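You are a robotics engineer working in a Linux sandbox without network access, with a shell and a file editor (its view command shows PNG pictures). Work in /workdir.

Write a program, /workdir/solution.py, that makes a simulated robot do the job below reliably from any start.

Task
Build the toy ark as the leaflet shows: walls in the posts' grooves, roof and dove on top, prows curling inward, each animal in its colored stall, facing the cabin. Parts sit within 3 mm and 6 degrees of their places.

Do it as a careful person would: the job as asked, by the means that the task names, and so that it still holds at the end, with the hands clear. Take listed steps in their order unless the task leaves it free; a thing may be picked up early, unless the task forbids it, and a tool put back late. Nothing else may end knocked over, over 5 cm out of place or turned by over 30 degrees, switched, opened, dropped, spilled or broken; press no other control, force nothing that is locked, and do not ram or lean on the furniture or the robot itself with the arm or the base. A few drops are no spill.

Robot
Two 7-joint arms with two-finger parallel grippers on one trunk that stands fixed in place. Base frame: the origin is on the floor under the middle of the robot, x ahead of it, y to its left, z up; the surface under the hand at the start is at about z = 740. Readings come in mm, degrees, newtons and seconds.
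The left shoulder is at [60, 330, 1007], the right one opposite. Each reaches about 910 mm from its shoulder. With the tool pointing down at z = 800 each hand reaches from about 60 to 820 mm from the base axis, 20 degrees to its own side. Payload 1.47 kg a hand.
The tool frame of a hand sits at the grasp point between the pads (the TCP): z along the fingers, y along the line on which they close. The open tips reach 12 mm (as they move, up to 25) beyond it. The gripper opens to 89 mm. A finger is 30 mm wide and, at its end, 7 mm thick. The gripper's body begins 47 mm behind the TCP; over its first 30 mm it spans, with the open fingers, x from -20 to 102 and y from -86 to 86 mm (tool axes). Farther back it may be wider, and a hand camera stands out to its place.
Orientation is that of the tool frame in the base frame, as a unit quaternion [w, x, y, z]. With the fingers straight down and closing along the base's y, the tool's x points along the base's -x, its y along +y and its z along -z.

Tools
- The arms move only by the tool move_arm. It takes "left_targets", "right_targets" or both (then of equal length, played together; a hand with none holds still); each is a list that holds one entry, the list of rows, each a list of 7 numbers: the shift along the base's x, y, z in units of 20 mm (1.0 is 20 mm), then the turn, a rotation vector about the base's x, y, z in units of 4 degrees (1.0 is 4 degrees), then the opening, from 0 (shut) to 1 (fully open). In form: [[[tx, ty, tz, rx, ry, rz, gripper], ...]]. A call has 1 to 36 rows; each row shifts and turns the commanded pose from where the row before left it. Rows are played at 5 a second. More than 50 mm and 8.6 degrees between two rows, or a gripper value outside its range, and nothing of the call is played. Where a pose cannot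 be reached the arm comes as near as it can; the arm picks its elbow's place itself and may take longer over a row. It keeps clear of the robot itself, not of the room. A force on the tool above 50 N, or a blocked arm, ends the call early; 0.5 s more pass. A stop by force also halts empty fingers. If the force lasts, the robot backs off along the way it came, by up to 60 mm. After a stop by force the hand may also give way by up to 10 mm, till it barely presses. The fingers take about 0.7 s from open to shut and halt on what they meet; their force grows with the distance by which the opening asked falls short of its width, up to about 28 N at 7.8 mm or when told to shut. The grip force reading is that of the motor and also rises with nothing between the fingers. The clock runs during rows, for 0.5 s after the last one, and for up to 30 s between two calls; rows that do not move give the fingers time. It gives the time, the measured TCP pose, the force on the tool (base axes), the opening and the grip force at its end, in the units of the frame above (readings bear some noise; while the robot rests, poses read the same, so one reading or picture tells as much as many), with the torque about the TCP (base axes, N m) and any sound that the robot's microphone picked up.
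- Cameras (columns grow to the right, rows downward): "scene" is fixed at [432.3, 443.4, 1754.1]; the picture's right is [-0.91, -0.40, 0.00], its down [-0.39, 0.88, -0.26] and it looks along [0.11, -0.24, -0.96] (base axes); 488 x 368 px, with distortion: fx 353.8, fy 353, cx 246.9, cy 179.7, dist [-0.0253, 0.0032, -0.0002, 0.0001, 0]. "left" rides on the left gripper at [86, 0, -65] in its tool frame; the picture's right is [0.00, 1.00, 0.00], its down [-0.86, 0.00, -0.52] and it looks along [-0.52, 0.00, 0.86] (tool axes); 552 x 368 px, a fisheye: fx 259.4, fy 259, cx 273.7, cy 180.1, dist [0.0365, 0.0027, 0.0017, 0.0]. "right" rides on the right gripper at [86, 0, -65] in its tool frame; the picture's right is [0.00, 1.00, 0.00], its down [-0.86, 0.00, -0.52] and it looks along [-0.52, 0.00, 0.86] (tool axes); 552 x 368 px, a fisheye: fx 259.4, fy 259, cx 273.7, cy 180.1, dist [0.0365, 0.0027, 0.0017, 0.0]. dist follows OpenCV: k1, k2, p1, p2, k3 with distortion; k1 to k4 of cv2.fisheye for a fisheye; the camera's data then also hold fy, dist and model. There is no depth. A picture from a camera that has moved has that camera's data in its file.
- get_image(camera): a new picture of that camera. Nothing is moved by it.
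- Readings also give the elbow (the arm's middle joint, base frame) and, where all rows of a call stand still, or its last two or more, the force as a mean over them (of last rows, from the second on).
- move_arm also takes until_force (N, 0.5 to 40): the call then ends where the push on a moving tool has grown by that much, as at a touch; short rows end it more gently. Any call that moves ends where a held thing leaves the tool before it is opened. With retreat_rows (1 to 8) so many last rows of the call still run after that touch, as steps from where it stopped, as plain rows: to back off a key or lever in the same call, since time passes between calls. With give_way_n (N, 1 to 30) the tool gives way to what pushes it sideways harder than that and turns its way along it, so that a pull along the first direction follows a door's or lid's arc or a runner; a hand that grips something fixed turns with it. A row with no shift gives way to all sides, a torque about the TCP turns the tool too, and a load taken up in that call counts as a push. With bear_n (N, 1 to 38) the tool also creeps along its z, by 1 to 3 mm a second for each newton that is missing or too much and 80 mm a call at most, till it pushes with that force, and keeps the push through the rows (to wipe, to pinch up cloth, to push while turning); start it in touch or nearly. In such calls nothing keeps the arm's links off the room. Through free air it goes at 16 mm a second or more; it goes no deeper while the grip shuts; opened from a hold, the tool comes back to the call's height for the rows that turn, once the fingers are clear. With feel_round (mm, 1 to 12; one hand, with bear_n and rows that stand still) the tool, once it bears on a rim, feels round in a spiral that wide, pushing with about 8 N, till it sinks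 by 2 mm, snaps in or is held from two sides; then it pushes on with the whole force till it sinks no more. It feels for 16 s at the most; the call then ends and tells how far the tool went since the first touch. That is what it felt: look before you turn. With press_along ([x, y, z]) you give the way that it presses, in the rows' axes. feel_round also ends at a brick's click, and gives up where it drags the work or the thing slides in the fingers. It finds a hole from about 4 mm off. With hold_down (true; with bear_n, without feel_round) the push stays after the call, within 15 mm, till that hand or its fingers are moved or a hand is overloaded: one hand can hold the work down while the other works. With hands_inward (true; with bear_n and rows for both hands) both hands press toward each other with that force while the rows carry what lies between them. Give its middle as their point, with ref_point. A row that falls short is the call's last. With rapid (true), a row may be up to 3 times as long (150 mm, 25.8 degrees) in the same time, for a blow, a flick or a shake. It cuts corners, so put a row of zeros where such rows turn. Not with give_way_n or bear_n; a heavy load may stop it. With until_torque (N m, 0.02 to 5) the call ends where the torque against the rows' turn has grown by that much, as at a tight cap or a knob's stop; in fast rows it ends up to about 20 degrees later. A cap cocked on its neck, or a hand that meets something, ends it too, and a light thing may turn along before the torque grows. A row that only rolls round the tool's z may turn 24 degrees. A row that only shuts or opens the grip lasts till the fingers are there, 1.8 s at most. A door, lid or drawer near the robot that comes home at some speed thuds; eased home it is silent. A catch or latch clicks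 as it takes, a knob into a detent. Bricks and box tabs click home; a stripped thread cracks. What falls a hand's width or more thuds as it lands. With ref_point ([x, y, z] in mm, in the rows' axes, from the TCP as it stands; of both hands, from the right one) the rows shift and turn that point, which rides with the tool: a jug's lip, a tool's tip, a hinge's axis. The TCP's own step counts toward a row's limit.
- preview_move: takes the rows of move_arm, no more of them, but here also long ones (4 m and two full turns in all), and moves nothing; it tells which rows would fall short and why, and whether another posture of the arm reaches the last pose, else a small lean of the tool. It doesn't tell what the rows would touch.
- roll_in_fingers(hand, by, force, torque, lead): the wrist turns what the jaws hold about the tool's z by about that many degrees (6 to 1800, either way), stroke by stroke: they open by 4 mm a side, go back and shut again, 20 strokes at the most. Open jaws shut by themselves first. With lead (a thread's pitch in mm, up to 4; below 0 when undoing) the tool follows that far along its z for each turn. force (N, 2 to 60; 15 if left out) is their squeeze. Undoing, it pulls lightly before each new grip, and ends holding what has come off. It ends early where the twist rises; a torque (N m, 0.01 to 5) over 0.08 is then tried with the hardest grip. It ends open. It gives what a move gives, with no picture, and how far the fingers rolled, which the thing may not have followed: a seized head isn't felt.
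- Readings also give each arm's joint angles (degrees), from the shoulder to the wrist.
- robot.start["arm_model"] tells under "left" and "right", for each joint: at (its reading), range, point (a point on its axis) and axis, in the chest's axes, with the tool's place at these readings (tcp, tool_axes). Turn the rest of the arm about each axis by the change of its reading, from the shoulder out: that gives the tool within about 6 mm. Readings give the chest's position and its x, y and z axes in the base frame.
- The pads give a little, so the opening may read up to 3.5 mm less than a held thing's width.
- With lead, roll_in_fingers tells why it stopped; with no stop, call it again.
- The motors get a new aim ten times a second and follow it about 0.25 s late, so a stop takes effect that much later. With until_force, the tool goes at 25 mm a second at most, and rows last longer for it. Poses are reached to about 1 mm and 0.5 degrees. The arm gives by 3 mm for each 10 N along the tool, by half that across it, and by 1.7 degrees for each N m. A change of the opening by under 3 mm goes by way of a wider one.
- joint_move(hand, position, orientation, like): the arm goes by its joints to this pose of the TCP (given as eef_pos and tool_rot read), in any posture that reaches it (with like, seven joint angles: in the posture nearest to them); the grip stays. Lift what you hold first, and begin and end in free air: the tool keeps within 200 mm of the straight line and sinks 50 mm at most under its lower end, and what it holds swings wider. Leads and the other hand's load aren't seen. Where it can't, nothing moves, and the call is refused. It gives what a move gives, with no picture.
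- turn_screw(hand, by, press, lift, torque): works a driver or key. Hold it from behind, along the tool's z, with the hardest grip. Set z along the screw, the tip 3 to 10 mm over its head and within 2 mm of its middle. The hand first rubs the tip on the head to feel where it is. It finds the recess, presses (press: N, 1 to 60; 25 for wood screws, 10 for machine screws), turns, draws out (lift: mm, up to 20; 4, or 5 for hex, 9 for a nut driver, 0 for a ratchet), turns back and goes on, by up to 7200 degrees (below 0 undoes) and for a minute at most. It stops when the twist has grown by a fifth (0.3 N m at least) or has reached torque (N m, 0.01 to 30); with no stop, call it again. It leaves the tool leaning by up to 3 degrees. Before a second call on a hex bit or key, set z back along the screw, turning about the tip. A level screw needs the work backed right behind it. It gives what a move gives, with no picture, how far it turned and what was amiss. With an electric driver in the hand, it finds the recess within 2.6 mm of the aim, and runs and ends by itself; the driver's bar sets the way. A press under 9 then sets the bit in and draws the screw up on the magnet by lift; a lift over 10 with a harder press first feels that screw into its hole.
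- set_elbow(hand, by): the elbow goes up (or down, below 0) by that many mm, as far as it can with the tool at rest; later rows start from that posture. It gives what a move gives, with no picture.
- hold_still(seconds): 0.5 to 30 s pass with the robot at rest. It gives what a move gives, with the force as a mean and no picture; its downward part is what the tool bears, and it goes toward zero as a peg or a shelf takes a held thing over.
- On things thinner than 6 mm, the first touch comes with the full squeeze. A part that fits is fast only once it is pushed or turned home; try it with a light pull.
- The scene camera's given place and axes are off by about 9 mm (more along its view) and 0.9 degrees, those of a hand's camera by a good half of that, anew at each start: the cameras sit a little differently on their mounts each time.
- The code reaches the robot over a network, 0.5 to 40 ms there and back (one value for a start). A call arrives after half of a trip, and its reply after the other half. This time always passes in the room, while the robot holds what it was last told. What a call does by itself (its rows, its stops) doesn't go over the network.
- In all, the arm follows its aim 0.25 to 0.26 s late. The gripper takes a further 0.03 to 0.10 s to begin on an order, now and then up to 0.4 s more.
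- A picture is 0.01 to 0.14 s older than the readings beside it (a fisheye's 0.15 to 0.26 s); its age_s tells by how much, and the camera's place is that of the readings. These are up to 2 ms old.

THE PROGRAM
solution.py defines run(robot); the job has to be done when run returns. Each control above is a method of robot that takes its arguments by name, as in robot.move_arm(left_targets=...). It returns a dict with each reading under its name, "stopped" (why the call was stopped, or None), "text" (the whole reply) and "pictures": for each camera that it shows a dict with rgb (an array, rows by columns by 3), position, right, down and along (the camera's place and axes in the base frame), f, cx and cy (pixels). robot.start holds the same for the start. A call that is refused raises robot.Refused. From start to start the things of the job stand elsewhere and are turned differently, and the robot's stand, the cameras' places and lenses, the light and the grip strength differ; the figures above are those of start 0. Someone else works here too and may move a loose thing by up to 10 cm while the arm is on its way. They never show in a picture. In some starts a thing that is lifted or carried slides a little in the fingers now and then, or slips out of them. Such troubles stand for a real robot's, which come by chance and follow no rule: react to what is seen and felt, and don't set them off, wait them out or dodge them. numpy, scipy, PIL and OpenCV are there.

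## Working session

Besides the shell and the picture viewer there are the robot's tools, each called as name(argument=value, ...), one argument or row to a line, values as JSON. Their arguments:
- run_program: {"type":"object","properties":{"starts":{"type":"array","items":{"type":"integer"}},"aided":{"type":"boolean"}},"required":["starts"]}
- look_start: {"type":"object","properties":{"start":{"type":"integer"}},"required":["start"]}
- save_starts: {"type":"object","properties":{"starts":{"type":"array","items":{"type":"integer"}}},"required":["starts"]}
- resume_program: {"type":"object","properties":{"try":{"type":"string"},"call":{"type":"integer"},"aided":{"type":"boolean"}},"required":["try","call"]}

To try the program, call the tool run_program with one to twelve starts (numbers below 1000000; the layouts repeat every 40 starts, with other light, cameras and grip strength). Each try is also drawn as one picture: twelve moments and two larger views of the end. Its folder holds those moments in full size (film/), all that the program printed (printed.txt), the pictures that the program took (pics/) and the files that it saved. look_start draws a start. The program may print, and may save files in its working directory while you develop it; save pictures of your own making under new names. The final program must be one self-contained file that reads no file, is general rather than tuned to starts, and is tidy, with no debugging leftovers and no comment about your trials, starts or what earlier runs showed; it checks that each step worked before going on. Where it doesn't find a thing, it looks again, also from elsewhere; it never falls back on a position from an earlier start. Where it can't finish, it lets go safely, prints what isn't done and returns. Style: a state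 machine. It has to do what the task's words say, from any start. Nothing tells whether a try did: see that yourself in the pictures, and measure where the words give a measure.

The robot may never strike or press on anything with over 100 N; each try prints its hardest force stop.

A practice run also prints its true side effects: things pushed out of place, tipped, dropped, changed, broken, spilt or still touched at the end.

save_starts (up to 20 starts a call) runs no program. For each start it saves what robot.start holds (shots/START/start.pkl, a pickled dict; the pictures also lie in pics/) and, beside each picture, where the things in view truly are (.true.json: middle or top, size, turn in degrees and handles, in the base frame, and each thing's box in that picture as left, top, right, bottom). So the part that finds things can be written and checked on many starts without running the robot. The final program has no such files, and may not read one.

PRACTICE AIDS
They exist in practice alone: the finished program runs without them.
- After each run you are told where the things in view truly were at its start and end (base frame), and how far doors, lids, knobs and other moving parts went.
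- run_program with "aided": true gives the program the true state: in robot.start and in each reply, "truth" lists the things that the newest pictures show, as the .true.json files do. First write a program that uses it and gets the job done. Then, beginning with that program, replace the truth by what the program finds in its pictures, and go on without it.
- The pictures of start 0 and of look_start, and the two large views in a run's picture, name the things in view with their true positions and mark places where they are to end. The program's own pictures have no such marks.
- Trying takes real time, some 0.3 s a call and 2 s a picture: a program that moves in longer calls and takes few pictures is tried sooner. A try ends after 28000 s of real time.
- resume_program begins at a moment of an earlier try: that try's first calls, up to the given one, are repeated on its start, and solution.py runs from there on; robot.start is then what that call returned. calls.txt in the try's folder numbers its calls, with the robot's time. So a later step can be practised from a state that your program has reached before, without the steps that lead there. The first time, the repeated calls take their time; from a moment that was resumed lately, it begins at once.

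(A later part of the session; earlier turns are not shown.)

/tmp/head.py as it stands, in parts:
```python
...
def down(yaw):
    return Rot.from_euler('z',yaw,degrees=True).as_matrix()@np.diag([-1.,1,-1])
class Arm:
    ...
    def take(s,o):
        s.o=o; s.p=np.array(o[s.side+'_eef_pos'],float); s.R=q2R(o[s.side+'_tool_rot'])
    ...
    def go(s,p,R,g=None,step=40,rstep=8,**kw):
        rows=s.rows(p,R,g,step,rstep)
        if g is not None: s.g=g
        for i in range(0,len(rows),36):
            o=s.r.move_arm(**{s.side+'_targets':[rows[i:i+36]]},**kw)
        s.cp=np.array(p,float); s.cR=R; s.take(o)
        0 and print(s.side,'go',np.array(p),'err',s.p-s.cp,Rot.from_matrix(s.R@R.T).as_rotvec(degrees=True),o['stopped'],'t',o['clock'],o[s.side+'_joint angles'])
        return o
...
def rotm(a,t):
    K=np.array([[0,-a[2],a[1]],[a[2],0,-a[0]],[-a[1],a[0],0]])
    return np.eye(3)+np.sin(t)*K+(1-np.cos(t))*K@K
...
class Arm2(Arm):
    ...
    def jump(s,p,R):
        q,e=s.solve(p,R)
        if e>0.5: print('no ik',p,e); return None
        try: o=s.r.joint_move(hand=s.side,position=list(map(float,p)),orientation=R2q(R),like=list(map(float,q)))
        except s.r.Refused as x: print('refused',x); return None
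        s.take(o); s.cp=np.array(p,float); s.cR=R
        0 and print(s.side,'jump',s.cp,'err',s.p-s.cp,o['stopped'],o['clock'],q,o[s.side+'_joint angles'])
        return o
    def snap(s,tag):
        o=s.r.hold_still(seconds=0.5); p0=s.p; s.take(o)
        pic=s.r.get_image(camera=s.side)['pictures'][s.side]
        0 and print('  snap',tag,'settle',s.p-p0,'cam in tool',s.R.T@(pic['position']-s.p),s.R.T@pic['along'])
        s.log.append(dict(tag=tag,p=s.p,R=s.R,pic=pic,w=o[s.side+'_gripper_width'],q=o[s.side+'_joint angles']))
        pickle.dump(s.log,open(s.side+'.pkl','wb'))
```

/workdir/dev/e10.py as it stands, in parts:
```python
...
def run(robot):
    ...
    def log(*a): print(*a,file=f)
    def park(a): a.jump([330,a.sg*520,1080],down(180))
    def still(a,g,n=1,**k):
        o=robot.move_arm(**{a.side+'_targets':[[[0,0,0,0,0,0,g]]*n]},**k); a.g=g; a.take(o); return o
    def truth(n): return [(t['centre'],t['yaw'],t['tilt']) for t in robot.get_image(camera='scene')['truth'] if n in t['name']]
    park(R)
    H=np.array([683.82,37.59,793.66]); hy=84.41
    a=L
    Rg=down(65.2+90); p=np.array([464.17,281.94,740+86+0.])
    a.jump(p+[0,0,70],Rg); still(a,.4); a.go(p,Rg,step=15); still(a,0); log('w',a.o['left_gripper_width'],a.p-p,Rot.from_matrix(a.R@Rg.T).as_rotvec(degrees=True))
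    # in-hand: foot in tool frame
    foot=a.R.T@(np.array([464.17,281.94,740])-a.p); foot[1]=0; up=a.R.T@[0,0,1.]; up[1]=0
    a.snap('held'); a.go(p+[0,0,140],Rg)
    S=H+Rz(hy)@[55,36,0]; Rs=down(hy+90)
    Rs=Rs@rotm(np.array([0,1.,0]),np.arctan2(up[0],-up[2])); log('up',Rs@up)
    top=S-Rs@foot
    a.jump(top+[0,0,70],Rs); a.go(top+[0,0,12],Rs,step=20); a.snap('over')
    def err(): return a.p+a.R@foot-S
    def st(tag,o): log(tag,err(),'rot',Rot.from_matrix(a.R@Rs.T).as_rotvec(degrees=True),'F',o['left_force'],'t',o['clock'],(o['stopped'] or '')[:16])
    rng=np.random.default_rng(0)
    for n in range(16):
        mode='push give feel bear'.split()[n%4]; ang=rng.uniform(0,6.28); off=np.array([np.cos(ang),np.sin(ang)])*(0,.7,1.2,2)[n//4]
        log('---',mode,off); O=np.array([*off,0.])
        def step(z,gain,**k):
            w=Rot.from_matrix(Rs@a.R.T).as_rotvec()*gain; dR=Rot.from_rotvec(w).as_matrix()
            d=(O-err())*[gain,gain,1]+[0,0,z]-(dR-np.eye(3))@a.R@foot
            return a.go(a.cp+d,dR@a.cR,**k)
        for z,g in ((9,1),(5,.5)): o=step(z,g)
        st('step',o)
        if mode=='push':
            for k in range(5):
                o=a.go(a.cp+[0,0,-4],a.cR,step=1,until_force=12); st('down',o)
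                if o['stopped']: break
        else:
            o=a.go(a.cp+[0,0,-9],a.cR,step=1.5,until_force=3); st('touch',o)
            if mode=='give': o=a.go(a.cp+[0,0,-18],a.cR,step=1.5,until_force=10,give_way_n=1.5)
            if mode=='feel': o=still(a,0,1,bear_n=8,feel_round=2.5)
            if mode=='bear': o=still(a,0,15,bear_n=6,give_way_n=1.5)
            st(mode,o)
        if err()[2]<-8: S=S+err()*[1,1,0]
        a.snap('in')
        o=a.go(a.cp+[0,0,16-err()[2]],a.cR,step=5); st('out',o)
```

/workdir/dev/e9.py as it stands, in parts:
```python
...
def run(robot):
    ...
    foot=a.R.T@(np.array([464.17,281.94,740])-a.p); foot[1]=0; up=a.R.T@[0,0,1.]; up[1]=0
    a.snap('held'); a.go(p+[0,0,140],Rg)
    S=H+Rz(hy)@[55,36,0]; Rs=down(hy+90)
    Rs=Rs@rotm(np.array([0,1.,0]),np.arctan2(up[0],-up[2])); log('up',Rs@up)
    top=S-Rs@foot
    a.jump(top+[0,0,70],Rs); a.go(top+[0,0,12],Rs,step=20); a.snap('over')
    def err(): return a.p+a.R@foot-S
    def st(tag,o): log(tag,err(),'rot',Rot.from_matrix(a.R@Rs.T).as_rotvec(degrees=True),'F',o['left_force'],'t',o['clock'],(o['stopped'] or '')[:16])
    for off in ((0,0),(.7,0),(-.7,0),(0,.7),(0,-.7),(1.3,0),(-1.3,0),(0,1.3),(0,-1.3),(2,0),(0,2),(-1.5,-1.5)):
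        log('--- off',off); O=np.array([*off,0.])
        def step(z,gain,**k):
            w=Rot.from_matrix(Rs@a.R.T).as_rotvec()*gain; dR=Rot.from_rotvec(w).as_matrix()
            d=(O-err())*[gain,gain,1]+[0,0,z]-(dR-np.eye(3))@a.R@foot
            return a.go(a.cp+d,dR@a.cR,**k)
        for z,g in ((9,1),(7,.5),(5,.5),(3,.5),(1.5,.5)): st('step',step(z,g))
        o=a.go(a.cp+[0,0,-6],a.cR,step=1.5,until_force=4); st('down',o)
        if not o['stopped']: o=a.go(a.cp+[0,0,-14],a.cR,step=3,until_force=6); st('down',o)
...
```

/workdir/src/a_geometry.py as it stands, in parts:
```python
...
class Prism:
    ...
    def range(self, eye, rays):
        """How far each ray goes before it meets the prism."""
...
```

```bash
cd /workdir; cat runs/015_start26/log.txt | cut -c1-160
```

```text
w 20.0 [ 0.33 -0.04  0.1 ] [-0.16 -0.2   0.2 ]
up [-0.  0.  1.]
--- push [-0. -0.]
step [-0.82  1.17  5.24] rot [-0.08  0.37 -0.03] F [-0.6, 0.2, 0.4] t 18.2 
down [-0.52  1.97  0.54] rot [-0.08  0.37 -0.14] F [-0.4, -0.5, -0.8] t 19.5 
down [-0.14  2.16  0.14] rot [-0.09  0.25 -0.03] F [-1.1, -0.2, 4.3] t 20.8 
down [0.33 1.85 0.04] rot [-0.1   0.14 -0.03] F [-2.9, 0.6, 9.6] t 22.2 
down [ 1.31  1.52 -0.16] rot [ 0.01  0.02 -0.03] F [-4.4, 1.1, 13.2] t 23.5 
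down [ 2.89  0.81 -0.36] rot [-0.12 -0.43  0.09] F [-4.2, 1.6, 17.7] t 24.8 
out [-0.36  1.92  2.14] rot [-0.32  0.26  0.09] F [0.3, -1.0, -0.5] t 27.4 
--- give [-0.  0.]
step [ 0.13 -0.34  5.44] rot [0.24 0.01 0.09] F [-0.2, -0.4, 0.3] t 28.8 
touch [ 0.03  0.16 -0.96] rot [0.24 0.01 0.09] F [-1.4, -0.3, 0.3] t 30.6 stopped in row 6
give [ 0.13  0.26 -1.06] rot [0.24 0.01 0.09] F [-0.3, -0.8, 0.8] t 32.3 stopped in row 6
out [-0.37 -0.44 15.74] rot [0.24 0.01 0.09] F [-1.1, 0.1, -0.8] t 34.6 
--- feel [0. 0.]
step [ 0.41 -0.09  5.34] rot [-0.32  0.15  0.09] F [0.2, 0.7, 0.5] t 36.1 
touch [ 0.47 -0.08 -0.75] rot [-0.31  0.38  0.09] F [-0.1, 0.5, 0.0] t 37.8 stopped in row 6
feel [  0.98   0.28 -14.15] rot [-0.28 -1.23  0.2 ] F [0.0, -0.4, 0.3] t 42.5 stopped in row 1
out [ 1.26  0.22 14.96] rot [-0.4  -1.34  0.2 ] F [0.4, -1.0, 0.2] t 45.5 
--- bear [0. 0.]
step [-1.19 -0.93  4.34] rot [ 0.24 -0.11  0.2 ] F [-0.6, -0.1, 0.1] t 47.0 
touch [-0.07  0.24 -4.96] rot [ 0.22 -0.45  0.2 ] F [2.3, 0.0, -1.2] t 48.7 
bear [ -0.54   0.18 -14.05] rot [0.38 0.46 0.43] F [0.5, -0.8, 7.0] t 52.2 
out [-2.26  1.43 11.76] rot [0.07 1.16 0.43] F [0.9, -0.8, 0.8] t 55.2 
--- push [ 0.27 -0.65]
step [ 0.27 -0.57  4.24] rot [ 0.13  0.01 -0.14] F [-0.3, 0.0, 0.3] t 56.7 
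down [-0.33 -1.27  1.04] rot [ 0.13  0.01 -0.14] F [-1.2, 0.0, -0.8] t 58.0 
down [ 1.07 -2.17 -0.16] rot [ 0.13  0.01 -0.14] F [-2.2, 1.1, 5.6] t 59.3 
down [ 2.15 -2.18  0.04] rot [ 0.12 -0.1  -0.14] F [-3.5, 1.1, 10.9] t 60.6 
down [ 3.55 -2.78 -0.26] rot [-0.01 -0.44 -0.14] F [-3.9, 1.6, 14.6] t 62.0 
down [ 4.96 -3.07 -0.36] rot [-0.14 -0.78 -0.14] F [-3.2, 1.3, 19.6] t 63.3 
out [ 0.67 -1.54 -0.06] rot [ 0.01  0.02 -0.14] F [-0.3, -0.2, 0.5] t 65.7 
--- give [ 0.6  -0.37]
step [ 0.45 -1.38  5.34] rot [ 0.12 -0.1  -0.14] F [-0.3, 0.2, 0.2] t 67.2 
touch [ 1.15 -1.48 -0.36] rot [ 0.12 -0.1  -0.14] F [-0.4, -0.2, 0.5] t 68.9 stopped in row 6
give [ 0.87 -1.37 -0.46] rot [ 0.13  0.01 -0.14] F [-1.2, -0.1, 1.5] t 70.6 stopped in row 6
out [ 0.17 -0.87 15.74] rot [ 0.13  0.01 -0.14] F [-0.6, -0.1, 0.6] t 73.0 
--- feel [-0.55 -0.43]
step [-0.13 -0.87  4.54] rot [ 0.13  0.01 -0.14] F [-0.4, 0.0, -0.9] t 74.5 
touch [ 0.47 -1.17 -0.36] rot [ 0.13  0.01 -0.14] F [0.0, -0.2, 0.1] t 76.0 stopped in row 5
feel [  0.03  -0.25 -12.44] rot [ 1.   -0.83  0.89] F [-0.6, 0.6, 0.8] t 80.7 stopped in row 1
out [ 0.43 -0.19 16.46] rot [ 1.01 -0.72  0.89] F [0.3, -1.0, -0.5] t 83.4 
--- bear [-0.09 -0.69]
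step [0.28 0.49 4.44] rot [ 0.   -0.21 -0.03] F [-0.3, 0.4, -0.1] t 84.9 
touch [-0.28  0.27 -4.26] rot [-0.22  0.03 -0.03] F [-0.8, -0.6, 0.4] t 86.8 
bear [ -0.11   0.33 -10.46] rot [ 0.23 -0.22  0.55] F [0.0, -1.0, 4.5] t 90.3 
out [-1.17  1.17 13.65] rot [0.48 0.22 0.55] F [-0.6, -0.2, -0.1] t 93.1 
--- push [-1.16 -0.32]
step [-1.18 -0.97  5.64] rot [-0.22  0.03  0.09] F [-0.1, -0.3, 0.7] t 94.5 
down [-1.18  0.43 -0.26] rot [-0.22  0.03  0.09] F [0.4, 0.1, 0.0] t 95.9 
down [-1.13  0.91 -2.96] rot [-0.23 -0.2   0.09] F [1.6, 0.1, 1.3] t 97.2 
down [-1.01  0.93 -6.66] rot [ 0.12 -0.22  0.2 ] F [1.3, 1.6, 1.2] t 98.5 
down [-1.39  1.07 -9.26] rot [ 0.01 -0.1   0.2 ] F [-0.6, 1.2, 4.6] t 99.8 
down [ -1.36   0.77 -10.86] rot [0.01 0.02 0.32] F [-2.2, 2.2, 7.2] t 101.2 
out [ 0.38 -1.54 12.24] rot [-0.22  0.03  0.09] F [0.1, 0.9, -0.2] t 104.0 
--- give [ 1.1  -0.48]
step [ 1.36 -0.37  4.54] rot [ 0.23 -0.22  0.09] F [0.3, 0.1, -0.4] t 105.4 
touch [ 1.07  0.   -4.36] rot [ 0.34 -0.23  0.09] F [-1.0, -0.1, -0.6] t 107.2 
give [  0.51  -0.26 -10.75] rot [0.37 0.34 0.32] F [0.5, -0.8, 0.0] t 109.8 stopped in row 1
out [ 1.1   0.2  16.75] rot [0.37 0.34 0.2 ] F [0.0, 0.4, -0.8] t 112.6 
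--- feel [ 0.48 -1.1 ]
step [ 0.29 -1.01  4.74] rot [-0.44  0.16 -0.26] F [0.1, 0.4, 0.6] t 114.0 
touch [ 0.58 -0.81 -0.46] rot [-0.1   0.02 -0.14] F [0.2, 0.4, -0.8] t 115.8 stopped in row 6
feel [  0.24  -0.75 -10.05] rot [0.61 0.45 0.55] F [1.4, -0.1, -0.2] t 118.7 stopped in row 1
out [ 0.69  0.73 15.75] rot [0.49 0.45 0.55] F [-0.1, -0.1, -0.5] t 121.5 
--- bear [1.2  0.02]
step [0.56 0.28 5.14] rot [-0.21  0.14 -0.03] F [-0.6, 0.3, 0.1] t 122.9 
touch [-0.1   0.06 -1.86] rot [-0.09  0.25 -0.03] F [-1.1, 0.3, -0.6] t 124.8 stopped in row 6
bear [-0.11  0.03 -9.15] rot [0.49 0.45 0.43] F [-1.4, 0.7, 4.8] t 128.3 
out [ 0.04  1.78 11.95] rot [0.61 0.56 0.32] F [-0.2, -0.5, 0.9] t 131.1 
--- push [ 1.25 -1.57]
step [ 1.47 -1.44  5.54] rot [ 0.13  0.01 -0.25] F [-1.0, -0.5, 0.3] t 132.6 
down [-0.01 -2.63  1.64] rot [ 0.13  0.13 -0.25] F [0.4, 0.7, 0.1] t 133.9 
down [ 0.23 -2.62 -0.06] rot [ 0.01 -0.1  -0.25] F [0.6, 0.1, 1.0] t 135.2 
down [ 0.32 -2.69 -0.16] rot [-0.11 -0.09 -0.26] F [-0.2, -0.3, 6.4] t 136.5 
down [ 1.35 -2.88 -0.76] rot [-0.1   0.02 -0.26] F [-2.6, 0.5, 11.3] t 137.8 
down [ 2.44 -3.22 -0.86] rot [-0.12 -0.43 -0.14] F [-1.9, 2.0, 16.2] t 139.2 
out [-0.53 -2.54  3.64] rot [ 0.13  0.01 -0.14] F [0.2, -0.2, 0.0] t 141.6 
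--- give [1.96 0.42]
step [2.47 1.25 4.44] rot [0.13 0.01 0.32] F [1.1, 0.0, 0.3] t 143.0 
touch [ 1.78  0.89 -4.75] rot [0.15 0.47 0.32] F [-3.0, 0.0, 1.4] t 144.8 
give [ 4.74  0.45 -8.76] rot [ 0.12 -0.1   0.32] F [-1.3, 0.4, -0.1] t 147.2 stopped in row 1
out [-1.18  0.54 15.84] rot [0.01 0.02 0.32] F [0.3, 0.4, 0.1] t 149.8 
--- feel [-0.26 -1.98]
step [ 0.73 -1.89  5.64] rot [ 0.13  0.01 -0.25] F [0.6, -0.2, -0.7] t 151.2 
touch [ 0.52 -3.16 -0.76] rot [ 0.01  0.02 -0.25] F [0.5, -0.3, 0.8] t 152.9 stopped in row 6
feel [ 1.04 -2.12 -2.26] rot [-0.56 -0.07 -1.75] F [-0.6, -1.7, 7.2] t 170.0 
out [-1.34  0.62  8.84] rot [ 0.13  0.13 -0.37] F [0.4, 0.1, -0.9] t 172.4 
--- bear [0.9  1.79]
step [2.39 1.43 5.54] rot [ 0.01 -0.1  -0.03] F [0.1, 0.2, 0.0] t 174.0 
touch [ 2.09  2.33 -1.86] rot [ 0.01 -0.1  -0.14] F [-0.5, 0.8, 1.0] t 176.1 stopped in row 6
bear [ 2.94  1.98 -1.96] rot [ 0.24  0.01 -0.03] F [-0.2, -0.3, 6.4] t 179.6 
out [ 1.27  2.76 10.75] rot [ 0.49  0.45 -0.03] F [0.2, -0.7, 0.5] t 182.0 
```

```bash
cd /workdir; cat > dev/e11.py <<'E'
def run(robot):
    A={s:Arm2(robot,s) for s in ('left','right')}; L,R=A['left'],A['right']
    f=open('log.txt','w',buffering=1)
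    def log(*a): print(*a,file=f)
    R.jump([330,-520,1080],down(180)); a=L
    P=np.array([640,100,930.]); Rg=down(175); a.jump(P,Rg); C=np.zeros(6)
    def rows(rs,**k):
        rs=np.array(rs,float).reshape(-1,6); C[:]+=rs.sum(0)
        o=robot.move_arm(left_targets=[[[*map(float,r[:3]/20),*map(float,r[3:]/4),1.] for r in rs]],**k); a.take(o)
        return np.r_[a.p-P,Rot.from_matrix(a.R@Rg.T).as_rotvec(degrees=True)]-C
    def show(tag,e): log(tag,e,a.o['left_joint angles'])
    for v in ([0,0,8,0,0,0],[4,4,8,1,1,1],[2,2,4,.6,.6,.6]):
        v=np.array(v,float)
        for k in range(5): show('rep%s'%v[[0,2]],rows([v,0*v]+[-v/4]*4))
    for k in range(4): show('slow',rows([[0,0,6,0,0,0],[0]*6]+[[0,0,-.5,0,0,0]]*12))
    for k in range(4): show('uf',rows([[0,0,6,0,0,0],[0]*6]+[[0,0,-1.5,0,0,0]]*4,until_force=5))
    for ax in (0,1):
        for sg in (1,-1):
            for k in range(7): show('step%d %d'%(ax,sg),rows(np.eye(6)[ax]*.3*sg))
    for k in range(3): show('zero',rows([[0]*6]*8))
    for k in range(5):
        pts=np.array([np.array([1,1,1,.3,.3,.3])*(-1)**i*2*.75**i for i in range(9)]+[np.zeros(6)]); show('dither',rows(np.diff(np.vstack([np.zeros(6),pts]),axis=0)))
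E
cat /tmp/head.py dev/e11.py > solution.py
```

```text
(no output)
```

run_program(
  starts=[26],
  aided=true,
)

```text
start 26: the program ran to its end; ended at 93 s after 61 calls; force stops 0; side effects: none; picture: runs/016_start26/film.png
truly, at the start (base frame, mm): ark hull middle [684.0, 38.0, 767.0], turned 84.0 degrees; grooved post middle [578.0, 398.0, 783.0], turned -63.0 degrees; grooved post middle [478.0, 391.0, 783.0], turned -7.0 degrees; grooved post middle [568.0, 444.0, 783.0], turned 5.0 degrees; grooved post middle [464.0, 282.0, 783.0], turned 65.0 degrees; door wall middle [675.0, 346.0, 782.0], turned 0.0 degrees; window wall middle [675.0, 422.0, 782.0], turned 0.0 degrees; end wall middle [675.0, 384.0, 782.0], turned 0.0 degrees; end wall middle [675.0, 308.0, 782.0], turned 0.0 degrees; ark roof middle [831.0, -304.0, 765.0], turned -74.0 degrees; curled prow middle [487.0, -299.0, 781.0], turned -90.0 degrees; curled prow middle [603.0, -299.0, 781.0], turned -90.0 degrees; wooden dove middle [551.0, -101.0, 765.0], turned -53.0 degrees; wooden sheep middle [804.0, 315.0, 759.0], turned -145.0 degrees; wooden sheep middle [476.0, -367.0, 759.0], turned -57.0 degrees; wooden giraffe middle [540.0, -43.0, 780.0], turned 123.0 degrees
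truly, at the end (base frame, mm): ark hull middle [684.0, 38.0, 767.0], turned 84.0 degrees; grooved post middle [578.0, 398.0, 783.0], turned -63.0 degrees; grooved post middle [478.0, 391.0, 783.0], turned -7.0 degrees; grooved post middle [568.0, 444.0, 783.0], turned 5.0 degrees; grooved post middle [464.0, 282.0, 783.0], turned 65.0 degrees; door wall middle [675.0, 346.0, 782.0], turned 0.0 degrees; window wall middle [675.0, 422.0, 782.0], turned 0.0 degrees; end wall middle [675.0, 384.0, 782.0], turned 0.0 degrees; end wall middle [675.0, 308.0, 782.0], turned 0.0 degrees; ark roof middle [831.0, -304.0, 765.0], turned -74.0 degrees; curled prow middle [487.0, -299.0, 781.0], turned -90.0 degrees; curled prow middle [603.0, -299.0, 781.0], turned -90.0 degrees; wooden dove middle [551.0, -101.0, 765.0], turned -53.0 degrees; wooden sheep middle [804.0, 315.0, 759.0], turned -145.0 degrees; wooden sheep middle [476.0, -367.0, 759.0], turned -57.0 degrees; wooden giraffe middle [540.0, -43.0, 780.0], turned 123.0 degrees
```

```bash
cd /workdir; cat runs/016_start26/log.txt | cut -c1-160
```

```text
rep[0. 8.] [-0.7   1.2   1.   -0.   -0.11 -0.27] [22.2, 31.8, -0.9, 79.3, 0.5, 68.8, 16.1]
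rep[0. 8.] [-0.4   0.    0.   -0.01 -0.23 -0.27] [22.3, 31.9, -0.9, 79.2, 0.5, 68.7, 16.2]
rep[0. 8.] [-0.2  -0.1   0.9  -0.   -0.11 -0.27] [22.3, 32.0, -0.8, 79.1, 0.5, 68.9, 16.2]
rep[0. 8.] [ 0.6  -0.7  -0.3  -0.   -0.11 -0.16] [22.3, 32.3, -0.8, 78.7, 0.4, 68.9, 16.3]
rep[0. 8.] [-1.1  -0.2   0.1  -0.01 -0.23 -0.27] [22.3, 31.8, -0.8, 79.4, 0.4, 68.6, 16.3]
rep[4. 8.] [ 0.2  -0.1  -0.4   0.11 -0.   -0.16] [22.3, 32.3, -0.8, 78.6, 0.3, 69.1, 16.4]
rep[4. 8.] [-0.3   0.2   0.7   0.24  0.22 -0.04] [22.2, 32.3, -0.8, 78.4, 0.3, 69.5, 16.4]
rep[4. 8.] [-0.3   0.   -0.5   0.11 -0.   -0.04] [22.2, 32.1, -0.7, 78.9, 0.3, 68.9, 16.5]
rep[4. 8.] [-0.1   0.5   0.3   0.24  0.22 -0.04] [22.2, 32.3, -0.7, 78.5, 0.2, 69.4, 16.4]
rep[4. 8.] [-0.6  -1.1   0.4   0.35  0.21  0.19] [22.3, 32.4, -0.7, 78.2, 0.2, 69.6, 16.8]
rep[2. 4.] [0.4  0.5  0.7  0.24 0.22 0.19] [22.1, 32.4, -0.7, 78.2, 0.2, 69.6, 16.7]
rep[2. 4.] [-0.8   0.9  -0.5   0.24  0.22  0.19] [22.1, 32.2, -0.7, 78.8, 0.2, 69.3, 16.7]
rep[2. 4.] [-0.1   0.   -0.2   0.24  0.22  0.19] [22.2, 32.4, -0.7, 78.4, 0.2, 69.5, 16.7]
rep[2. 4.] [-1.1  -0.9   0.5   0.1  -0.23 -0.27] [22.2, 31.9, -0.5, 79.3, 0.2, 68.7, 16.4]
rep[2. 4.] [-0.5  -0.7   0.4   0.1  -0.23  0.3 ] [22.2, 32.0, -0.6, 79.1, 0.2, 68.8, 16.9]
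slow [ 0.1   0.4   0.3   0.1  -0.23  0.3 ] [22.1, 32.0, -0.6, 79.0, 0.2, 68.8, 16.7]
slow [ 0.3  -0.7   0.    0.11 -0.12  0.3 ] [22.1, 32.1, -0.6, 78.9, 0.2, 68.9, 16.9]
slow [ 0.2  -0.1  -0.5   0.11 -0.12  0.3 ] [22.1, 32.2, -0.6, 78.9, 0.2, 68.8, 16.8]
slow [-0.2   0.    0.3   0.11 -0.12  0.3 ] [22.1, 32.0, -0.5, 79.0, 0.2, 68.9, 16.8]
uf [ 0.2  -1.3  -1.    0.1  -0.23  0.3 ] [22.1, 32.2, -0.5, 78.9, 0.1, 68.8, 16.9]
uf [ 0.2  -0.1  -0.5   0.1  -0.23  0.3 ] [22.0, 32.2, -0.5, 78.9, 0.1, 68.8, 16.8]
uf [ 0.   -0.4   0.    0.11 -0.12  0.3 ] [22.0, 32.1, -0.5, 79.0, 0.1, 68.8, 16.8]
uf [ 0.6   0.6   0.2   0.11 -0.12  0.3 ] [21.9, 32.1, -0.5, 78.9, 0.1, 68.9, 16.8]
step0 1 [ 0.3   0.4   0.6   0.1  -0.23  0.3 ] [21.9, 32.1, -0.5, 78.9, 0.1, 68.9, 16.8]
step0 1 [ 0.5  -1.    0.5   0.11 -0.12  0.19] [22.0, 32.3, -0.4, 78.5, 0.1, 69.1, 16.9]
step0 1 [ 0.5   0.    0.4   0.1  -0.23  0.3 ] [21.9, 32.3, -0.5, 78.5, 0.1, 69.0, 16.8]
step0 1 [ 0.2  -0.1   0.4   0.1  -0.23  0.3 ] [22.0, 32.3, -0.5, 78.5, 0.1, 69.0, 16.8]
step0 1 [-0.1  -0.1   0.4   0.1  -0.23  0.3 ] [22.0, 32.3, -0.5, 78.5, 0.1, 69.0, 16.8]
step0 1 [-0.4  -0.1   0.4   0.1  -0.23  0.3 ] [22.0, 32.3, -0.5, 78.5, 0.1, 69.0, 16.8]
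step0 1 [ 0.4  -0.6   0.7   0.1  -0.23  0.3 ] [22.0, 32.6, -0.5, 78.1, 0.1, 69.2, 16.8]
step0 -1 [ 0.6  -0.6   0.6   0.1  -0.23  0.3 ] [22.0, 32.6, -0.5, 78.1, 0.1, 69.2, 16.8]
step0 -1 [-0.2  -0.2  -0.8   0.11 -0.12  0.3 ] [22.0, 32.4, -0.5, 78.7, 0.1, 68.9, 16.8]
step0 -1 [ 0.2  -0.2  -0.5   0.1  -0.23  0.3 ] [22.0, 32.4, -0.5, 78.6, 0.1, 68.9, 16.8]
step0 -1 [ 0.5  -0.2  -0.7   0.1  -0.23  0.3 ] [22.0, 32.4, -0.5, 78.6, 0.1, 68.9, 16.8]
step0 -1 [-0.6  -0.7  -0.6   0.1  -0.23  0.19] [22.0, 32.1, -0.4, 79.0, 0.1, 68.7, 16.9]
step0 -1 [-0.2  -0.6  -0.8   0.1  -0.23  0.3 ] [22.0, 32.1, -0.4, 79.0, 0.1, 68.7, 16.9]
step0 -1 [ 0.   -0.4   0.3   0.1  -0.23  0.3 ] [22.0, 32.1, -0.4, 78.9, 0.1, 68.9, 16.9]
step1 1 [ 0.1  -0.7   0.4   0.1  -0.23  0.3 ] [22.0, 32.1, -0.4, 78.9, 0.1, 68.9, 16.9]
step1 1 [ 0.   -1.    0.4   0.1  -0.23  0.3 ] [22.0, 32.1, -0.4, 78.9, 0.1, 68.9, 16.9]
step1 1 [-0.4   0.1   0.7   0.1  -0.23  0.3 ] [21.9, 31.8, -0.5, 79.3, 0.1, 68.7, 16.8]
step1 1 [-0.5  -0.4   0.4   0.1  -0.23  0.3 ] [21.9, 31.9, -0.4, 79.3, 0.1, 68.7, 16.8]
step1 1 [ 0.1   0.2   0.5   0.1  -0.23  0.3 ] [21.9, 31.9, -0.5, 79.2, 0.1, 68.8, 16.7]
step1 1 [ 0.1  -0.1   0.4   0.1  -0.23  0.3 ] [21.9, 31.9, -0.5, 79.2, 0.1, 68.8, 16.7]
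step1 1 [ 0.1  -0.4   0.5   0.1  -0.23  0.3 ] [21.9, 31.9, -0.5, 79.2, 0.1, 68.8, 16.7]
step1 -1 [ 0.   -0.1  -0.7   0.1  -0.23  0.3 ] [21.9, 31.9, -0.5, 79.3, 0.1, 68.6, 16.7]
step1 -1 [-0.4  -0.7  -0.8   0.1  -0.23  0.3 ] [22.0, 31.9, -0.4, 79.4, 0.1, 68.6, 16.8]
step1 -1 [ 0.3  -1.    0.2   0.11 -0.12  0.3 ] [22.0, 32.1, -0.4, 78.9, 0.1, 68.9, 16.8]
step1 -1 [ 0.2  -0.6   0.2   0.1  -0.23  0.3 ] [22.0, 32.0, -0.4, 79.0, 0.1, 68.8, 16.8]
step1 -1 [-0.5  -0.    0.6   0.1  -0.23  0.3 ] [22.0, 31.8, -0.4, 79.3, 0.1, 68.7, 16.8]
step1 -1 [-0.5   0.3   0.2   0.1  -0.23  0.3 ] [22.0, 31.9, -0.4, 79.2, 0.1, 68.7, 16.8]
step1 -1 [-0.5   0.6   0.2   0.1  -0.23  0.3 ] [22.0, 31.9, -0.4, 79.3, 0.1, 68.7, 16.8]
zero [-0.5   0.6   0.2   0.1  -0.23  0.3 ] [22.0, 31.9, -0.4, 79.3, 0.1, 68.7, 16.8]
zero [-0.5   0.6   0.2   0.1  -0.23  0.3 ] [22.0, 31.9, -0.4, 79.3, 0.1, 68.7, 16.8]
zero [-0.5   0.6   0.2   0.1  -0.23  0.3 ] [22.0, 31.9, -0.4, 79.3, 0.1, 68.7, 16.8]
dither [-0.3  -0.3   0.1   0.11 -0.   -0.04] [21.9, 32.2, -0.3, 78.8, 0.0, 69.1, 16.5]
dither [ 0.1  -0.8   0.    0.23  0.1  -0.04] [22.0, 32.4, -0.3, 78.5, 0.0, 69.3, 16.6]
dither [-0.1   0.2   1.    0.23  0.1   0.07] [21.9, 32.3, -0.4, 78.5, 0.0, 69.4, 16.8]
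dither [ 0.7   0.3  -0.4   0.12  0.11 -0.04] [21.8, 32.4, -0.3, 78.5, 0.1, 69.2, 16.4]
dither [ 1.2  -0.8   0.    0.12  0.11 -0.04] [21.8, 32.6, -0.2, 78.1, 0.1, 69.5, 16.5]
```

```bash
cd /workdir; python - <<'E'
s=open('dev/e9.py').read()
s=s.replace("Rg=down(65.2+90);","TT=rotm(np.array([0,1.,0]),np.radians(TILT)); Rg=down(65.2+90)@TT;").replace("Rs=down(hy+90)\n","Rs=down(hy+90)\n").replace("def run(robot):","TILT=-20\ndef run(robot):")
s=s.replace("Rs=Rs@rotm(np.array([0,1.,0]),np.arctan2(up[0],-up[2])); log('up',Rs@up)","Rs=Rs@rotm(np.array([0,1.,0]),np.arctan2(up[0],-up[2])); log('up',Rs@up,Rs[:,2])")
i=s.index("    for off in")
s=s[:i]+'''    rng=np.random.default_rng(0)
    def wiggle(r,F,n=8):
        t=np.arange(n+1)*2*np.pi/n+rng.uniform(0,6); pts=np.vstack([[0,0],np.c_[np.cos(t),np.sin(t)]*r,[0,0]]); d=np.diff(pts,axis=0)
        o=robot.move_arm(left_targets=[[[x/20,y/20,0,0,0,0,0] for x,y in d.tolist()]],bear_n=F,press_along=[0,0,-1]); a.take(o); return o
    for n in range(14):
        F=(2,3.5)[n%2]; ang=rng.uniform(0,6.28); off=np.array([np.cos(ang),np.sin(ang)])*(0,0,.7,.7,1.2,1.8,2.4)[n//2]
        log('---',F,off); O=np.array([*off,0.])
        def step(z,gain,**k):
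            w=Rot.from_matrix(Rs@a.R.T).as_rotvec()*gain; dR=Rot.from_rotvec(w).as_matrix()
            d=(O-err())*[gain,gain,1]+[0,0,z]-(dR-np.eye(3))@a.R@foot
            return a.go(a.cp+d,dR@a.cR,**k)
        for z,g in ((9,1),(5,.5)): o=step(z,g)
        o=a.go(a.cp+[0,0,-9],a.cR,step=1.5,until_force=2.5); st('touch',o)
        for r in (.8,1.3,1.8,2.4,3):
            if err()[2]<-2.5: break
            st('wig %.1f'%r,wiggle(r,F))
        for k in range(3):
            if not -13<err()[2]<-2.5: break
            st('home',wiggle(.6,5,6))
        if err()[2]<-8: S=S+err()*[1,1,0]
        a.snap('in')
        o=a.go(a.cp+[0,0,16-err()[2]],a.cR,step=5); st('out',o)
'''
open('dev/e10.py','w').write(s)
E
cat /tmp/head.py dev/e10.py > solution.py
```

```text
(no output)
```

run_program(
  starts=[26],
  aided=true,
)

```text
start 26: the program ran to its end; ended at 276 s after 165 calls; force stops 0; side effects: ark post4 is still touched; picture: runs/017_start26/film.png
truly, at the start (base frame, mm): ark hull middle [684.0, 38.0, 767.0], turned 84.0 degrees; grooved post middle [578.0, 398.0, 783.0], turned -63.0 degrees; grooved post middle [478.0, 391.0, 783.0], turned -7.0 degrees; grooved post middle [568.0, 444.0, 783.0], turned 5.0 degrees; grooved post middle [464.0, 282.0, 783.0], turned 65.0 degrees; door wall middle [675.0, 346.0, 782.0], turned 0.0 degrees; window wall middle [675.0, 422.0, 782.0], turned 0.0 degrees; end wall middle [675.0, 384.0, 782.0], turned 0.0 degrees; end wall middle [675.0, 308.0, 782.0], turned 0.0 degrees; ark roof middle [831.0, -304.0, 765.0], turned -74.0 degrees; curled prow middle [487.0, -299.0, 781.0], turned -90.0 degrees; curled prow middle [603.0, -299.0, 781.0], turned -90.0 degrees; wooden dove middle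 [551.0, -101.0, 765.0], turned -53.0 degrees; wooden sheep middle [804.0, 315.0, 759.0], turned -145.0 degrees; wooden sheep middle [476.0, -367.0, 759.0], turned -57.0 degrees; wooden giraffe middle [540.0, -43.0, 780.0], turned 123.0 degrees
truly, at the end (base frame, mm): ark hull middle [684.0, 38.0, 767.0], turned 84.0 degrees; grooved post middle [578.0, 398.0, 783.0], turned -63.0 degrees; grooved post middle [478.0, 391.0, 783.0], turned -7.0 degrees; grooved post middle [568.0, 444.0, 783.0], turned 5.0 degrees; grooved post middle [643.0, 100.0, 852.0], turned 84.0 degrees; door wall middle [675.0, 346.0, 782.0], turned 0.0 degrees; window wall middle [675.0, 422.0, 782.0], turned 0.0 degrees; end wall middle [675.0, 384.0, 782.0], turned 0.0 degrees; end wall middle [675.0, 308.0, 782.0], turned 0.0 degrees; ark roof middle [831.0, -304.0, 765.0], turned -74.0 degrees; curled prow middle [487.0, -299.0, 781.0], turned -90.0 degrees; curled prow middle [603.0, -299.0, 781.0], turned -90.0 degrees; wooden dove middle [551.0, -101.0, 765.0], turned -53.0 degrees; wooden sheep middle [476.0, -367.0, 759.0], turned -57.0 degrees; wooden giraffe middle [540.0, -43.0, 780.0], turned 123.0 degrees; wooden giraffe middle [492.0, 124.0, 780.0], turned -49.0 degrees
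no ik [653.61  95.81 950.06] 30.40315386793888
```

```bash
cd /workdir; cat runs/017_start26/log.txt | cut -c1-160
```

```text
w 19.9 [ 0.23 -0.14  0.4 ] [-0.06 -0.06 -0.05]
up [ 0. -0.  1.] [-0.34  0.03 -0.94]
--- 2 [-0. -0.]
touch [-9.69 10.13  0.84] rot [ 0.16 -0.21 -0.72] F [-0.6, 0.2, 0.4] t 20.4 
wig 0.8 [-10.09  10.63   0.64] rot [ 0.16 -0.21 -0.72] F [-0.1, 0.1, 2.7] t 23.0 
wig 1.3 [-9.77 10.17  0.64] rot [ 0.05 -0.09 -0.7 ] F [0.3, -0.6, 2.2] t 25.5 
wig 1.8 [-9.29 10.23  0.64] rot [ 0.16 -0.21 -0.72] F [0.5, 0.7, 1.3] t 28.0 
wig 2.4 [-10.19   8.68   0.34] rot [-0.21 -0.08 -0.89] F [-0.4, -1.0, 2.6] t 30.6 
wig 3.0 [-10.67   9.66   0.24] rot [ 0.04  0.04 -0.82] F [-0.4, -0.7, 2.2] t 33.1 
out [-10.94  10.86  14.54] rot [-0.09 -0.31 -0.8 ] F [0.4, -1.0, -0.5] t 35.6 
--- 3.5 [-0. -0.]
touch [-12.11  10.17   2.54] rot [-0.08 -0.2  -0.8 ] F [-0.6, -0.1, -0.5] t 39.0 
wig 0.8 [-11.54   9.06   0.34] rot [-0.09 -0.31 -0.8 ] F [-0.8, -0.3, 2.9] t 41.5 
wig 1.3 [-11.34   9.96   0.34] rot [-0.09 -0.31 -0.8 ] F [0.0, -1.0, 4.4] t 44.0 
wig 1.8 [-12.01   9.97   0.34] rot [-0.08 -0.2  -0.8 ] F [0.0, -0.2, 3.5] t 46.6 
wig 2.4 [-13.08   9.19   0.24] rot [-0.07  0.04 -0.8 ] F [-1.7, -0.9, 3.3] t 49.1 
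wig 3.0 [-11.5    9.84   0.24] rot [ 0.03 -0.21 -0.82] F [0.6, 0.0, 0.8] t 51.6 
out [-11.74   9.66  16.04] rot [-0.09 -0.31 -0.8 ] F [-0.4, -0.9, -0.5] t 54.2 
--- 2 [ 0. -0.]
touch [-11.44   9.98   5.14] rot [-0.01 -0.32 -0.35] F [0.2, 0.4, -1.3] t 57.5 
wig 0.8 [-11.32   8.67   0.04] rot [-0.21 -0.19 -0.19] F [-0.1, -1.1, 2.9] t 60.0 
wig 1.3 [-11.71   8.88   0.04] rot [-0.01 -0.2  -0.35] F [-0.6, 0.2, 0.8] t 62.5 
wig 1.8 [-10.83   9.85   0.44] rot [ 0.1  -0.32 -0.37] F [0.0, 0.6, 0.6] t 65.1 
wig 2.4 [-11.91   8.84   0.34] rot [-0.1  -0.2  -0.21] F [-0.9, -0.1, 0.8] t 67.6 
wig 3.0 [-13.28   9.49   0.24] rot [ 0.   -0.09 -0.35] F [-1.2, -1.1, 2.9] t 70.1 
out [-12.44   8.88  14.84] rot [-0.01 -0.32 -0.35] F [-0.8, 0.9, 0.2] t 72.5 
--- 3.5 [-0.  0.]
touch [-11.34   7.38   3.74] rot [-0.01 -0.32 -0.35] F [0.2, -0.4, 0.1] t 75.8 
wig 0.8 [-11.54   6.53   0.14] rot [-0.1  -0.31 -0.22] F [-0.2, 0.8, 2.9] t 78.3 
wig 1.3 [-11.24   7.13   0.24] rot [-0.1  -0.31 -0.22] F [-0.3, -0.7, 3.3] t 81.0 
wig 1.8 [-11.14   6.93   0.24] rot [-0.1  -0.31 -0.22] F [-0.3, 0.3, 2.6] t 83.5 
wig 2.4 [-12.79   7.22   0.34] rot [-0.11 -0.09 -0.33] F [-1.5, 0.1, 2.7] t 86.1 
wig 3.0 [-13.48   6.79   0.14] rot [ 0.   -0.09 -0.35] F [-2.1, -0.1, 5.7] t 88.6 
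out [-10.78   7.2   14.34] rot [-0.13 -0.42 -0.33] F [-0.5, -0.5, -0.9] t 91.0 
--- 2 [-0.52 -0.46]
touch [-8.45  4.73  0.35] rot [-0.37 -0.77 -0.29] F [-0.3, 0.2, 0.5] t 95.0 stopped in row 6
wig 0.8 [-8.65  5.03  0.35] rot [-0.37 -0.77 -0.29] F [0.1, -0.2, 2.3] t 97.5 
wig 1.3 [-8.33  4.17  0.35] rot [-0.48 -0.65 -0.27] F [0.6, -0.2, 0.0] t 100.1 
wig 1.8 [-8.62  3.64  0.34] rot [-0.37 -0.66 -0.29] F [0.0, 0.2, 0.9] t 102.6 
wig 2.4 [-9.92  3.42  0.24] rot [-0.38 -0.53 -0.4 ] F [-1.0, -1.0, 3.1] t 105.1 
wig 3.0 [-9.23  3.67  0.25] rot [-0.48 -0.65 -0.27] F [-0.5, -0.3, 1.5] t 107.7 
out [-10.25   5.13  15.35] rot [-0.37 -0.77 -0.29] F [-0.9, 0.4, -0.9] t 110.2 
--- 3.5 [-0.27 -0.65]
touch [-8.65  4.03  4.15] rot [-0.37 -0.77 -0.29] F [0.1, 1.3, 0.3] t 113.4 
wig 0.8 [-9.08  4.12  0.35] rot [-0.38 -0.88 -0.29] F [0.4, -0.9, 2.8] t 115.9 
wig 1.3 [-9.24  4.67  0.34] rot [-0.15 -0.78 -0.33] F [-0.3, 0.2, 2.3] t 118.4 
wig 1.8 [-9.8   5.55  0.34] rot [-0.03 -0.68 -0.34] F [0.0, -0.1, 3.3] t 121.0 
wig 2.4 [-9.69  6.65  0.34] rot [ 0.1  -0.68 -0.25] F [-0.9, 0.1, 4.1] t 123.5 
wig 3.0 [-9.11  7.51  0.55] rot [ 0.21 -0.8  -0.27] F [-0.6, 1.4, 2.8] t 126.0 
out [-9.82  4.77 14.24] rot [-0.35 -0.66 -0.17] F [-0.3, -0.3, 0.4] t 128.8 
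--- 2 [-0.7   0.06]
touch [-11.21   4.31   3.04] rot [-0.25 -0.66 -0.31] F [0.5, 0.0, -0.6] t 132.0 
wig 0.8 [-10.61   4.68   0.24] rot [-0.14 -0.67 -0.33] F [0.2, -0.3, 2.3] t 134.5 
wig 1.3 [-10.62   4.08   0.34] rot [-0.34 -0.53 -0.18] F [0.1, -0.2, 1.4] t 137.0 
wig 1.8 [-11.     5.52   0.34] rot [-0.11 -0.54 -0.22] F [0.3, 1.4, 2.2] t 139.5 
wig 2.4 [-12.25   4.06   0.34] rot [-0.22 -0.31 -0.2 ] F [-0.9, -0.5, 3.6] t 142.1 
wig 3.0 [-10.3    5.02   0.14] rot [-0.11 -0.54 -0.22] F [0.0, 0.2, 1.2] t 144.7 
out [-10.72   4.17  15.04] rot [-0.35 -0.66 -0.17] F [0.4, 0.1, 0.8] t 147.1 
--- 3.5 [-0.58 -0.39]
touch [-9.88  4.36  3.84] rot [-0.22 -0.42 -0.2 ] F [0.1, -0.7, 0.3] t 150.2 
wig 0.8 [-9.89  3.78  0.44] rot [-0.34 -0.55 -0.17] F [-0.5, -0.1, 3.8] t 152.8 
wig 1.3 [-10.08   4.55   0.04] rot [-0.23 -0.55 -0.19] F [0.6, -0.3, 3.9] t 155.3 
wig 1.8 [-10.27   4.23   0.04] rot [-0.11 -0.43 -0.22] F [-0.4, 0.5, 3.4] t 157.8 
wig 2.4 [-8.89  6.31  0.34] rot [ 0.01 -0.68 -0.12] F [0.5, 1.5, 4.0] t 160.4 
wig 3.0 [-11.45   4.54   0.44] rot [-0.24 -0.31 -0.31] F [-1.4, 0.3, 3.4] t 162.9 
out [-11.21   4.72  14.24] rot [-0.25 -0.53 -0.31] F [0.2, -0.4, 0.4] t 165.4 
--- 2 [1.04 0.6 ]
touch [-9.48  4.16  1.94] rot [-0.22 -0.42 -0.2 ] F [-0.2, -0.5, 0.6] t 168.6 
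wig 0.8 [-10.29   3.89   0.34] rot [-0.33 -0.41 -0.18] F [0.2, -0.5, 1.0] t 171.2 
wig 1.3 [-9.69  4.09  0.14] rot [-0.33 -0.41 -0.18] F [0.0, -1.0, 1.3] t 173.7 
wig 1.8 [-9.3   5.82  0.34] rot [-0.11 -0.54 -0.22] F [-0.4, 1.3, 2.0] t 176.2 
wig 2.4 [-9.2   3.81  0.34] rot [-0.45 -0.54 -0.15] F [0.5, -1.1, 2.1] t 178.8 
wig 3.0 [-9.4   5.22  0.44] rot [-0.11 -0.54 -0.22] F [1.0, -0.8, 3.7] t 181.3 
out [-10.91   4.24  15.54] rot [-0.23 -0.67 -0.19] F [-0.8, 0.2, 0.4] t 183.8 
--- 3.5 [-0.62  1.03]
touch [-9.31  4.94  3.54] rot [-0.23 -0.67 -0.19] F [0.9, -0.8, -0.6] t 187.0 
wig 0.8 [-10.2    5.92  -0.06] rot [-0.11 -0.54 -0.22] F [-0.5, 0.1, 3.4] t 189.5 
wig 1.3 [-10.38   5.56  -0.06] rot [-0.22 -0.42 -0.2 ] F [-0.8, -0.2, 4.7] t 192.2 
wig 1.8 [-10.88   5.56  -0.06] rot [-0.22 -0.42 -0.2 ] F [-1.8, 0.1, 4.2] t 194.7 
wig 2.4 [-9.7   6.71  0.24] rot [-0.12 -0.67 -0.21] F [1.6, 0.5, 2.7] t 197.2 
wig 3.0 [-9.7   5.69  0.14] rot [-0.13 -0.54 -0.33] F [0.7, -0.5, 3.6] t 199.8 
out [-10.81   5.61  15.74] rot [-0.25 -0.66 -0.31] F [0.3, -0.1, -0.6] t 202.3 
--- 2 [-1.48  1.02]
touch [-11.01   6.11   3.04] rot [-0.25 -0.66 -0.31] F [0.0, -0.3, -0.6] t 205.6 
wig 0.8 [-11.62   5.78   0.14] rot [-0.34 -0.53 -0.18] F [0.0, -0.5, 1.1] t 208.1 
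wig 1.3 [-11.3    6.81   0.24] rot [-0.12 -0.67 -0.21] F [0.0, 0.9, 2.7] t 210.6 
wig 1.8 [-12.47   6.43   0.14] rot [-0.11 -0.43 -0.22] F [0.1, 1.8, 3.1] t 213.1 
wig 2.4 [-11.81   6.25   0.24] rot [-0.23 -0.53 -0.2 ] F [1.1, 0.9, 1.9] t 215.7 
wig 3.0 [-12.22   5.58   0.24] rot [-0.34 -0.53 -0.18] F [-0.5, -0.2, 0.9] t 218.2 
out [-11.81   7.54  15.04] rot [-0.23 -0.67 -0.19] F [0.5, -0.4, -0.4] t 220.6 
--- 3.5 [0.56 1.71]
touch [-10.05   4.21   1.94] rot [-0.25 -0.31  0.28] F [-0.2, -0.2, -0.1] t 224.0 
wig 0.8 [-9.75  4.51  0.04] rot [-0.25 -0.31  0.28] F [-0.6, -0.9, 3.7] t 226.5 
wig 1.3 [-10.21   5.29   0.04] rot [ 0.   -0.2   0.35] F [-0.5, 1.0, 4.3] t 229.0 
wig 1.8 [-9.82  4.59  0.04] rot [-0.13 -0.2   0.26] F [0.1, 0.0, 1.2] t 231.6 
wig 2.4 [-11.     6.03   0.14] rot [ 0.09 -0.21  0.22] F [-0.1, 0.3, 3.7] t 234.1 
wig 3.0 [-10.29   3.87   0.24] rot [-0.15 -0.08  0.14] F [-0.2, -0.7, 1.1] t 236.6 
out [-11.56   4.57  15.14] rot [-0.28 -0.44  0.17] F [0.0, -0.4, -0.2] t 239.1 
--- 2 [-2.23  0.88]
touch [-9.38  4.38  2.54] rot [-0.28 -0.42  0.16] F [-0.6, -0.4, 0.2] t 242.3 
wig 0.8 [-9.48  4.57  0.14] rot [-0.15 -0.56  0.26] F [0.3, 0.4, 2.0] t 244.8 
wig 1.3 [-9.88  4.15  0.14] rot [-0.16 -0.42  0.14] F [0.3, -0.1, 0.1] t 247.4 
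wig 1.8 [-9.77  5.95  0.14] rot [-0.03 -0.43  0.24] F [-1.1, 1.0, 3.0] t 249.9 
wig 2.4 [-10.68   3.58   0.24] rot [-0.28 -0.42  0.16] F [-0.5, -0.8, 2.1] t 252.4 
wig 3.0 [-8.38  3.78  0.34] rot [-0.28 -0.42  0.16] F [0.8, -0.5, 2.1] t 254.9 
out [-10.59   5.17  15.34] rot [-0.28 -0.55  0.17] F [-0.3, 0.9, -0.7] t 257.4 
--- 3.5 [ 2.28 -0.76]
touch [-9.09  3.93  3.24] rot [-0.37 -0.55  0.3 ] F [0.8, -0.6, -0.3] t 260.9 
wig 0.8 [-9.72  3.29  0.14] rot [-0.4  -0.66  0.19] F [0.1, -0.3, 3.9] t 263.4 
wig 1.3 [-9.78  4.07  0.14] rot [-0.15 -0.56  0.26] F [-0.3, 0.6, 2.6] t 265.9 
wig 1.8 [-9.7   4.73  0.14] rot [-0.04 -0.67  0.24] F [0.8, 0.8, 5.1] t 268.4 
wig 2.4 [-10.3    5.13   0.24] rot [-0.04 -0.67  0.24] F [-1.0, 0.8, 4.4] t 270.9 
wig 3.0 [-10.49   2.8    0.14] rot [-0.39 -0.54  0.19] F [-1.3, 0.0, 4.1] t 273.5 
out [-9.36  3.81 15.15] rot [-0.52 -0.76  0.2 ] F [-0.1, 0.5, -0.6] t 276.1 
```

```bash
cd /workdir; sed -i 's/TILT=-20/TILT=20/' dev/e10.py; cat /tmp/head.py dev/e10.py > solution.py
```

```text
(no output)
```

run_program(
  starts=[26],
  aided=true,
)

```text
start 26: the program ran to its end; ended at 228 s after 149 calls; force stops 0; side effects: ark post4 is still touched; picture: runs/018_start26/film.png
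truly, at the start (base frame, mm): ark hull middle [684.0, 38.0, 767.0], turned 84.0 degrees; grooved post middle [578.0, 398.0, 783.0], turned -63.0 degrees; grooved post middle [478.0, 391.0, 783.0], turned -7.0 degrees; grooved post middle [568.0, 444.0, 783.0], turned 5.0 degrees; grooved post middle [464.0, 282.0, 783.0], turned 65.0 degrees; door wall middle [675.0, 346.0, 782.0], turned 0.0 degrees; window wall middle [675.0, 422.0, 782.0], turned 0.0 degrees; end wall middle [675.0, 384.0, 782.0], turned 0.0 degrees; end wall middle [675.0, 308.0, 782.0], turned 0.0 degrees; ark roof middle [831.0, -304.0, 765.0], turned -74.0 degrees; curled prow middle [487.0, -299.0, 781.0], turned -90.0 degrees; curled prow middle [603.0, -299.0, 781.0], turned -90.0 degrees; wooden dove middle [551.0, -101.0, 765.0], turned -53.0 degrees; wooden sheep middle [804.0, 315.0, 759.0], turned -145.0 degrees; wooden sheep middle [476.0, -367.0, 759.0], turned -57.0 degrees; wooden giraffe middle [540.0, -43.0, 780.0], turned 123.0 degrees
truly, at the end (base frame, mm): ark hull middle [688.0, 37.0, 767.0], turned 83.0 degrees; grooved post middle [578.0, 398.0, 783.0], turned -63.0 degrees; grooved post middle [478.0, 391.0, 783.0], turned -7.0 degrees; grooved post middle [568.0, 444.0, 783.0], turned 5.0 degrees; grooved post middle [661.0, 99.0, 853.0], turned 84.0 degrees; door wall middle [675.0, 346.0, 782.0], turned 0.0 degrees; window wall middle [675.0, 422.0, 782.0], turned 0.0 degrees; end wall middle [675.0, 384.0, 782.0], turned 0.0 degrees; end wall middle [675.0, 308.0, 782.0], turned 0.0 degrees; ark roof middle [831.0, -304.0, 765.0], turned -74.0 degrees; curled prow middle [487.0, -299.0, 781.0], turned -90.0 degrees; curled prow middle [603.0, -299.0, 781.0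], turned -90.0 degrees; wooden dove middle [551.0, -101.0, 765.0], turned -53.0 degrees; wooden sheep middle [804.0, 315.0, 759.0], turned -145.0 degrees; wooden sheep middle [476.0, -367.0, 759.0], turned -57.0 degrees; wooden giraffe middle [540.0, -43.0, 780.0], turned 123.0 degrees
```

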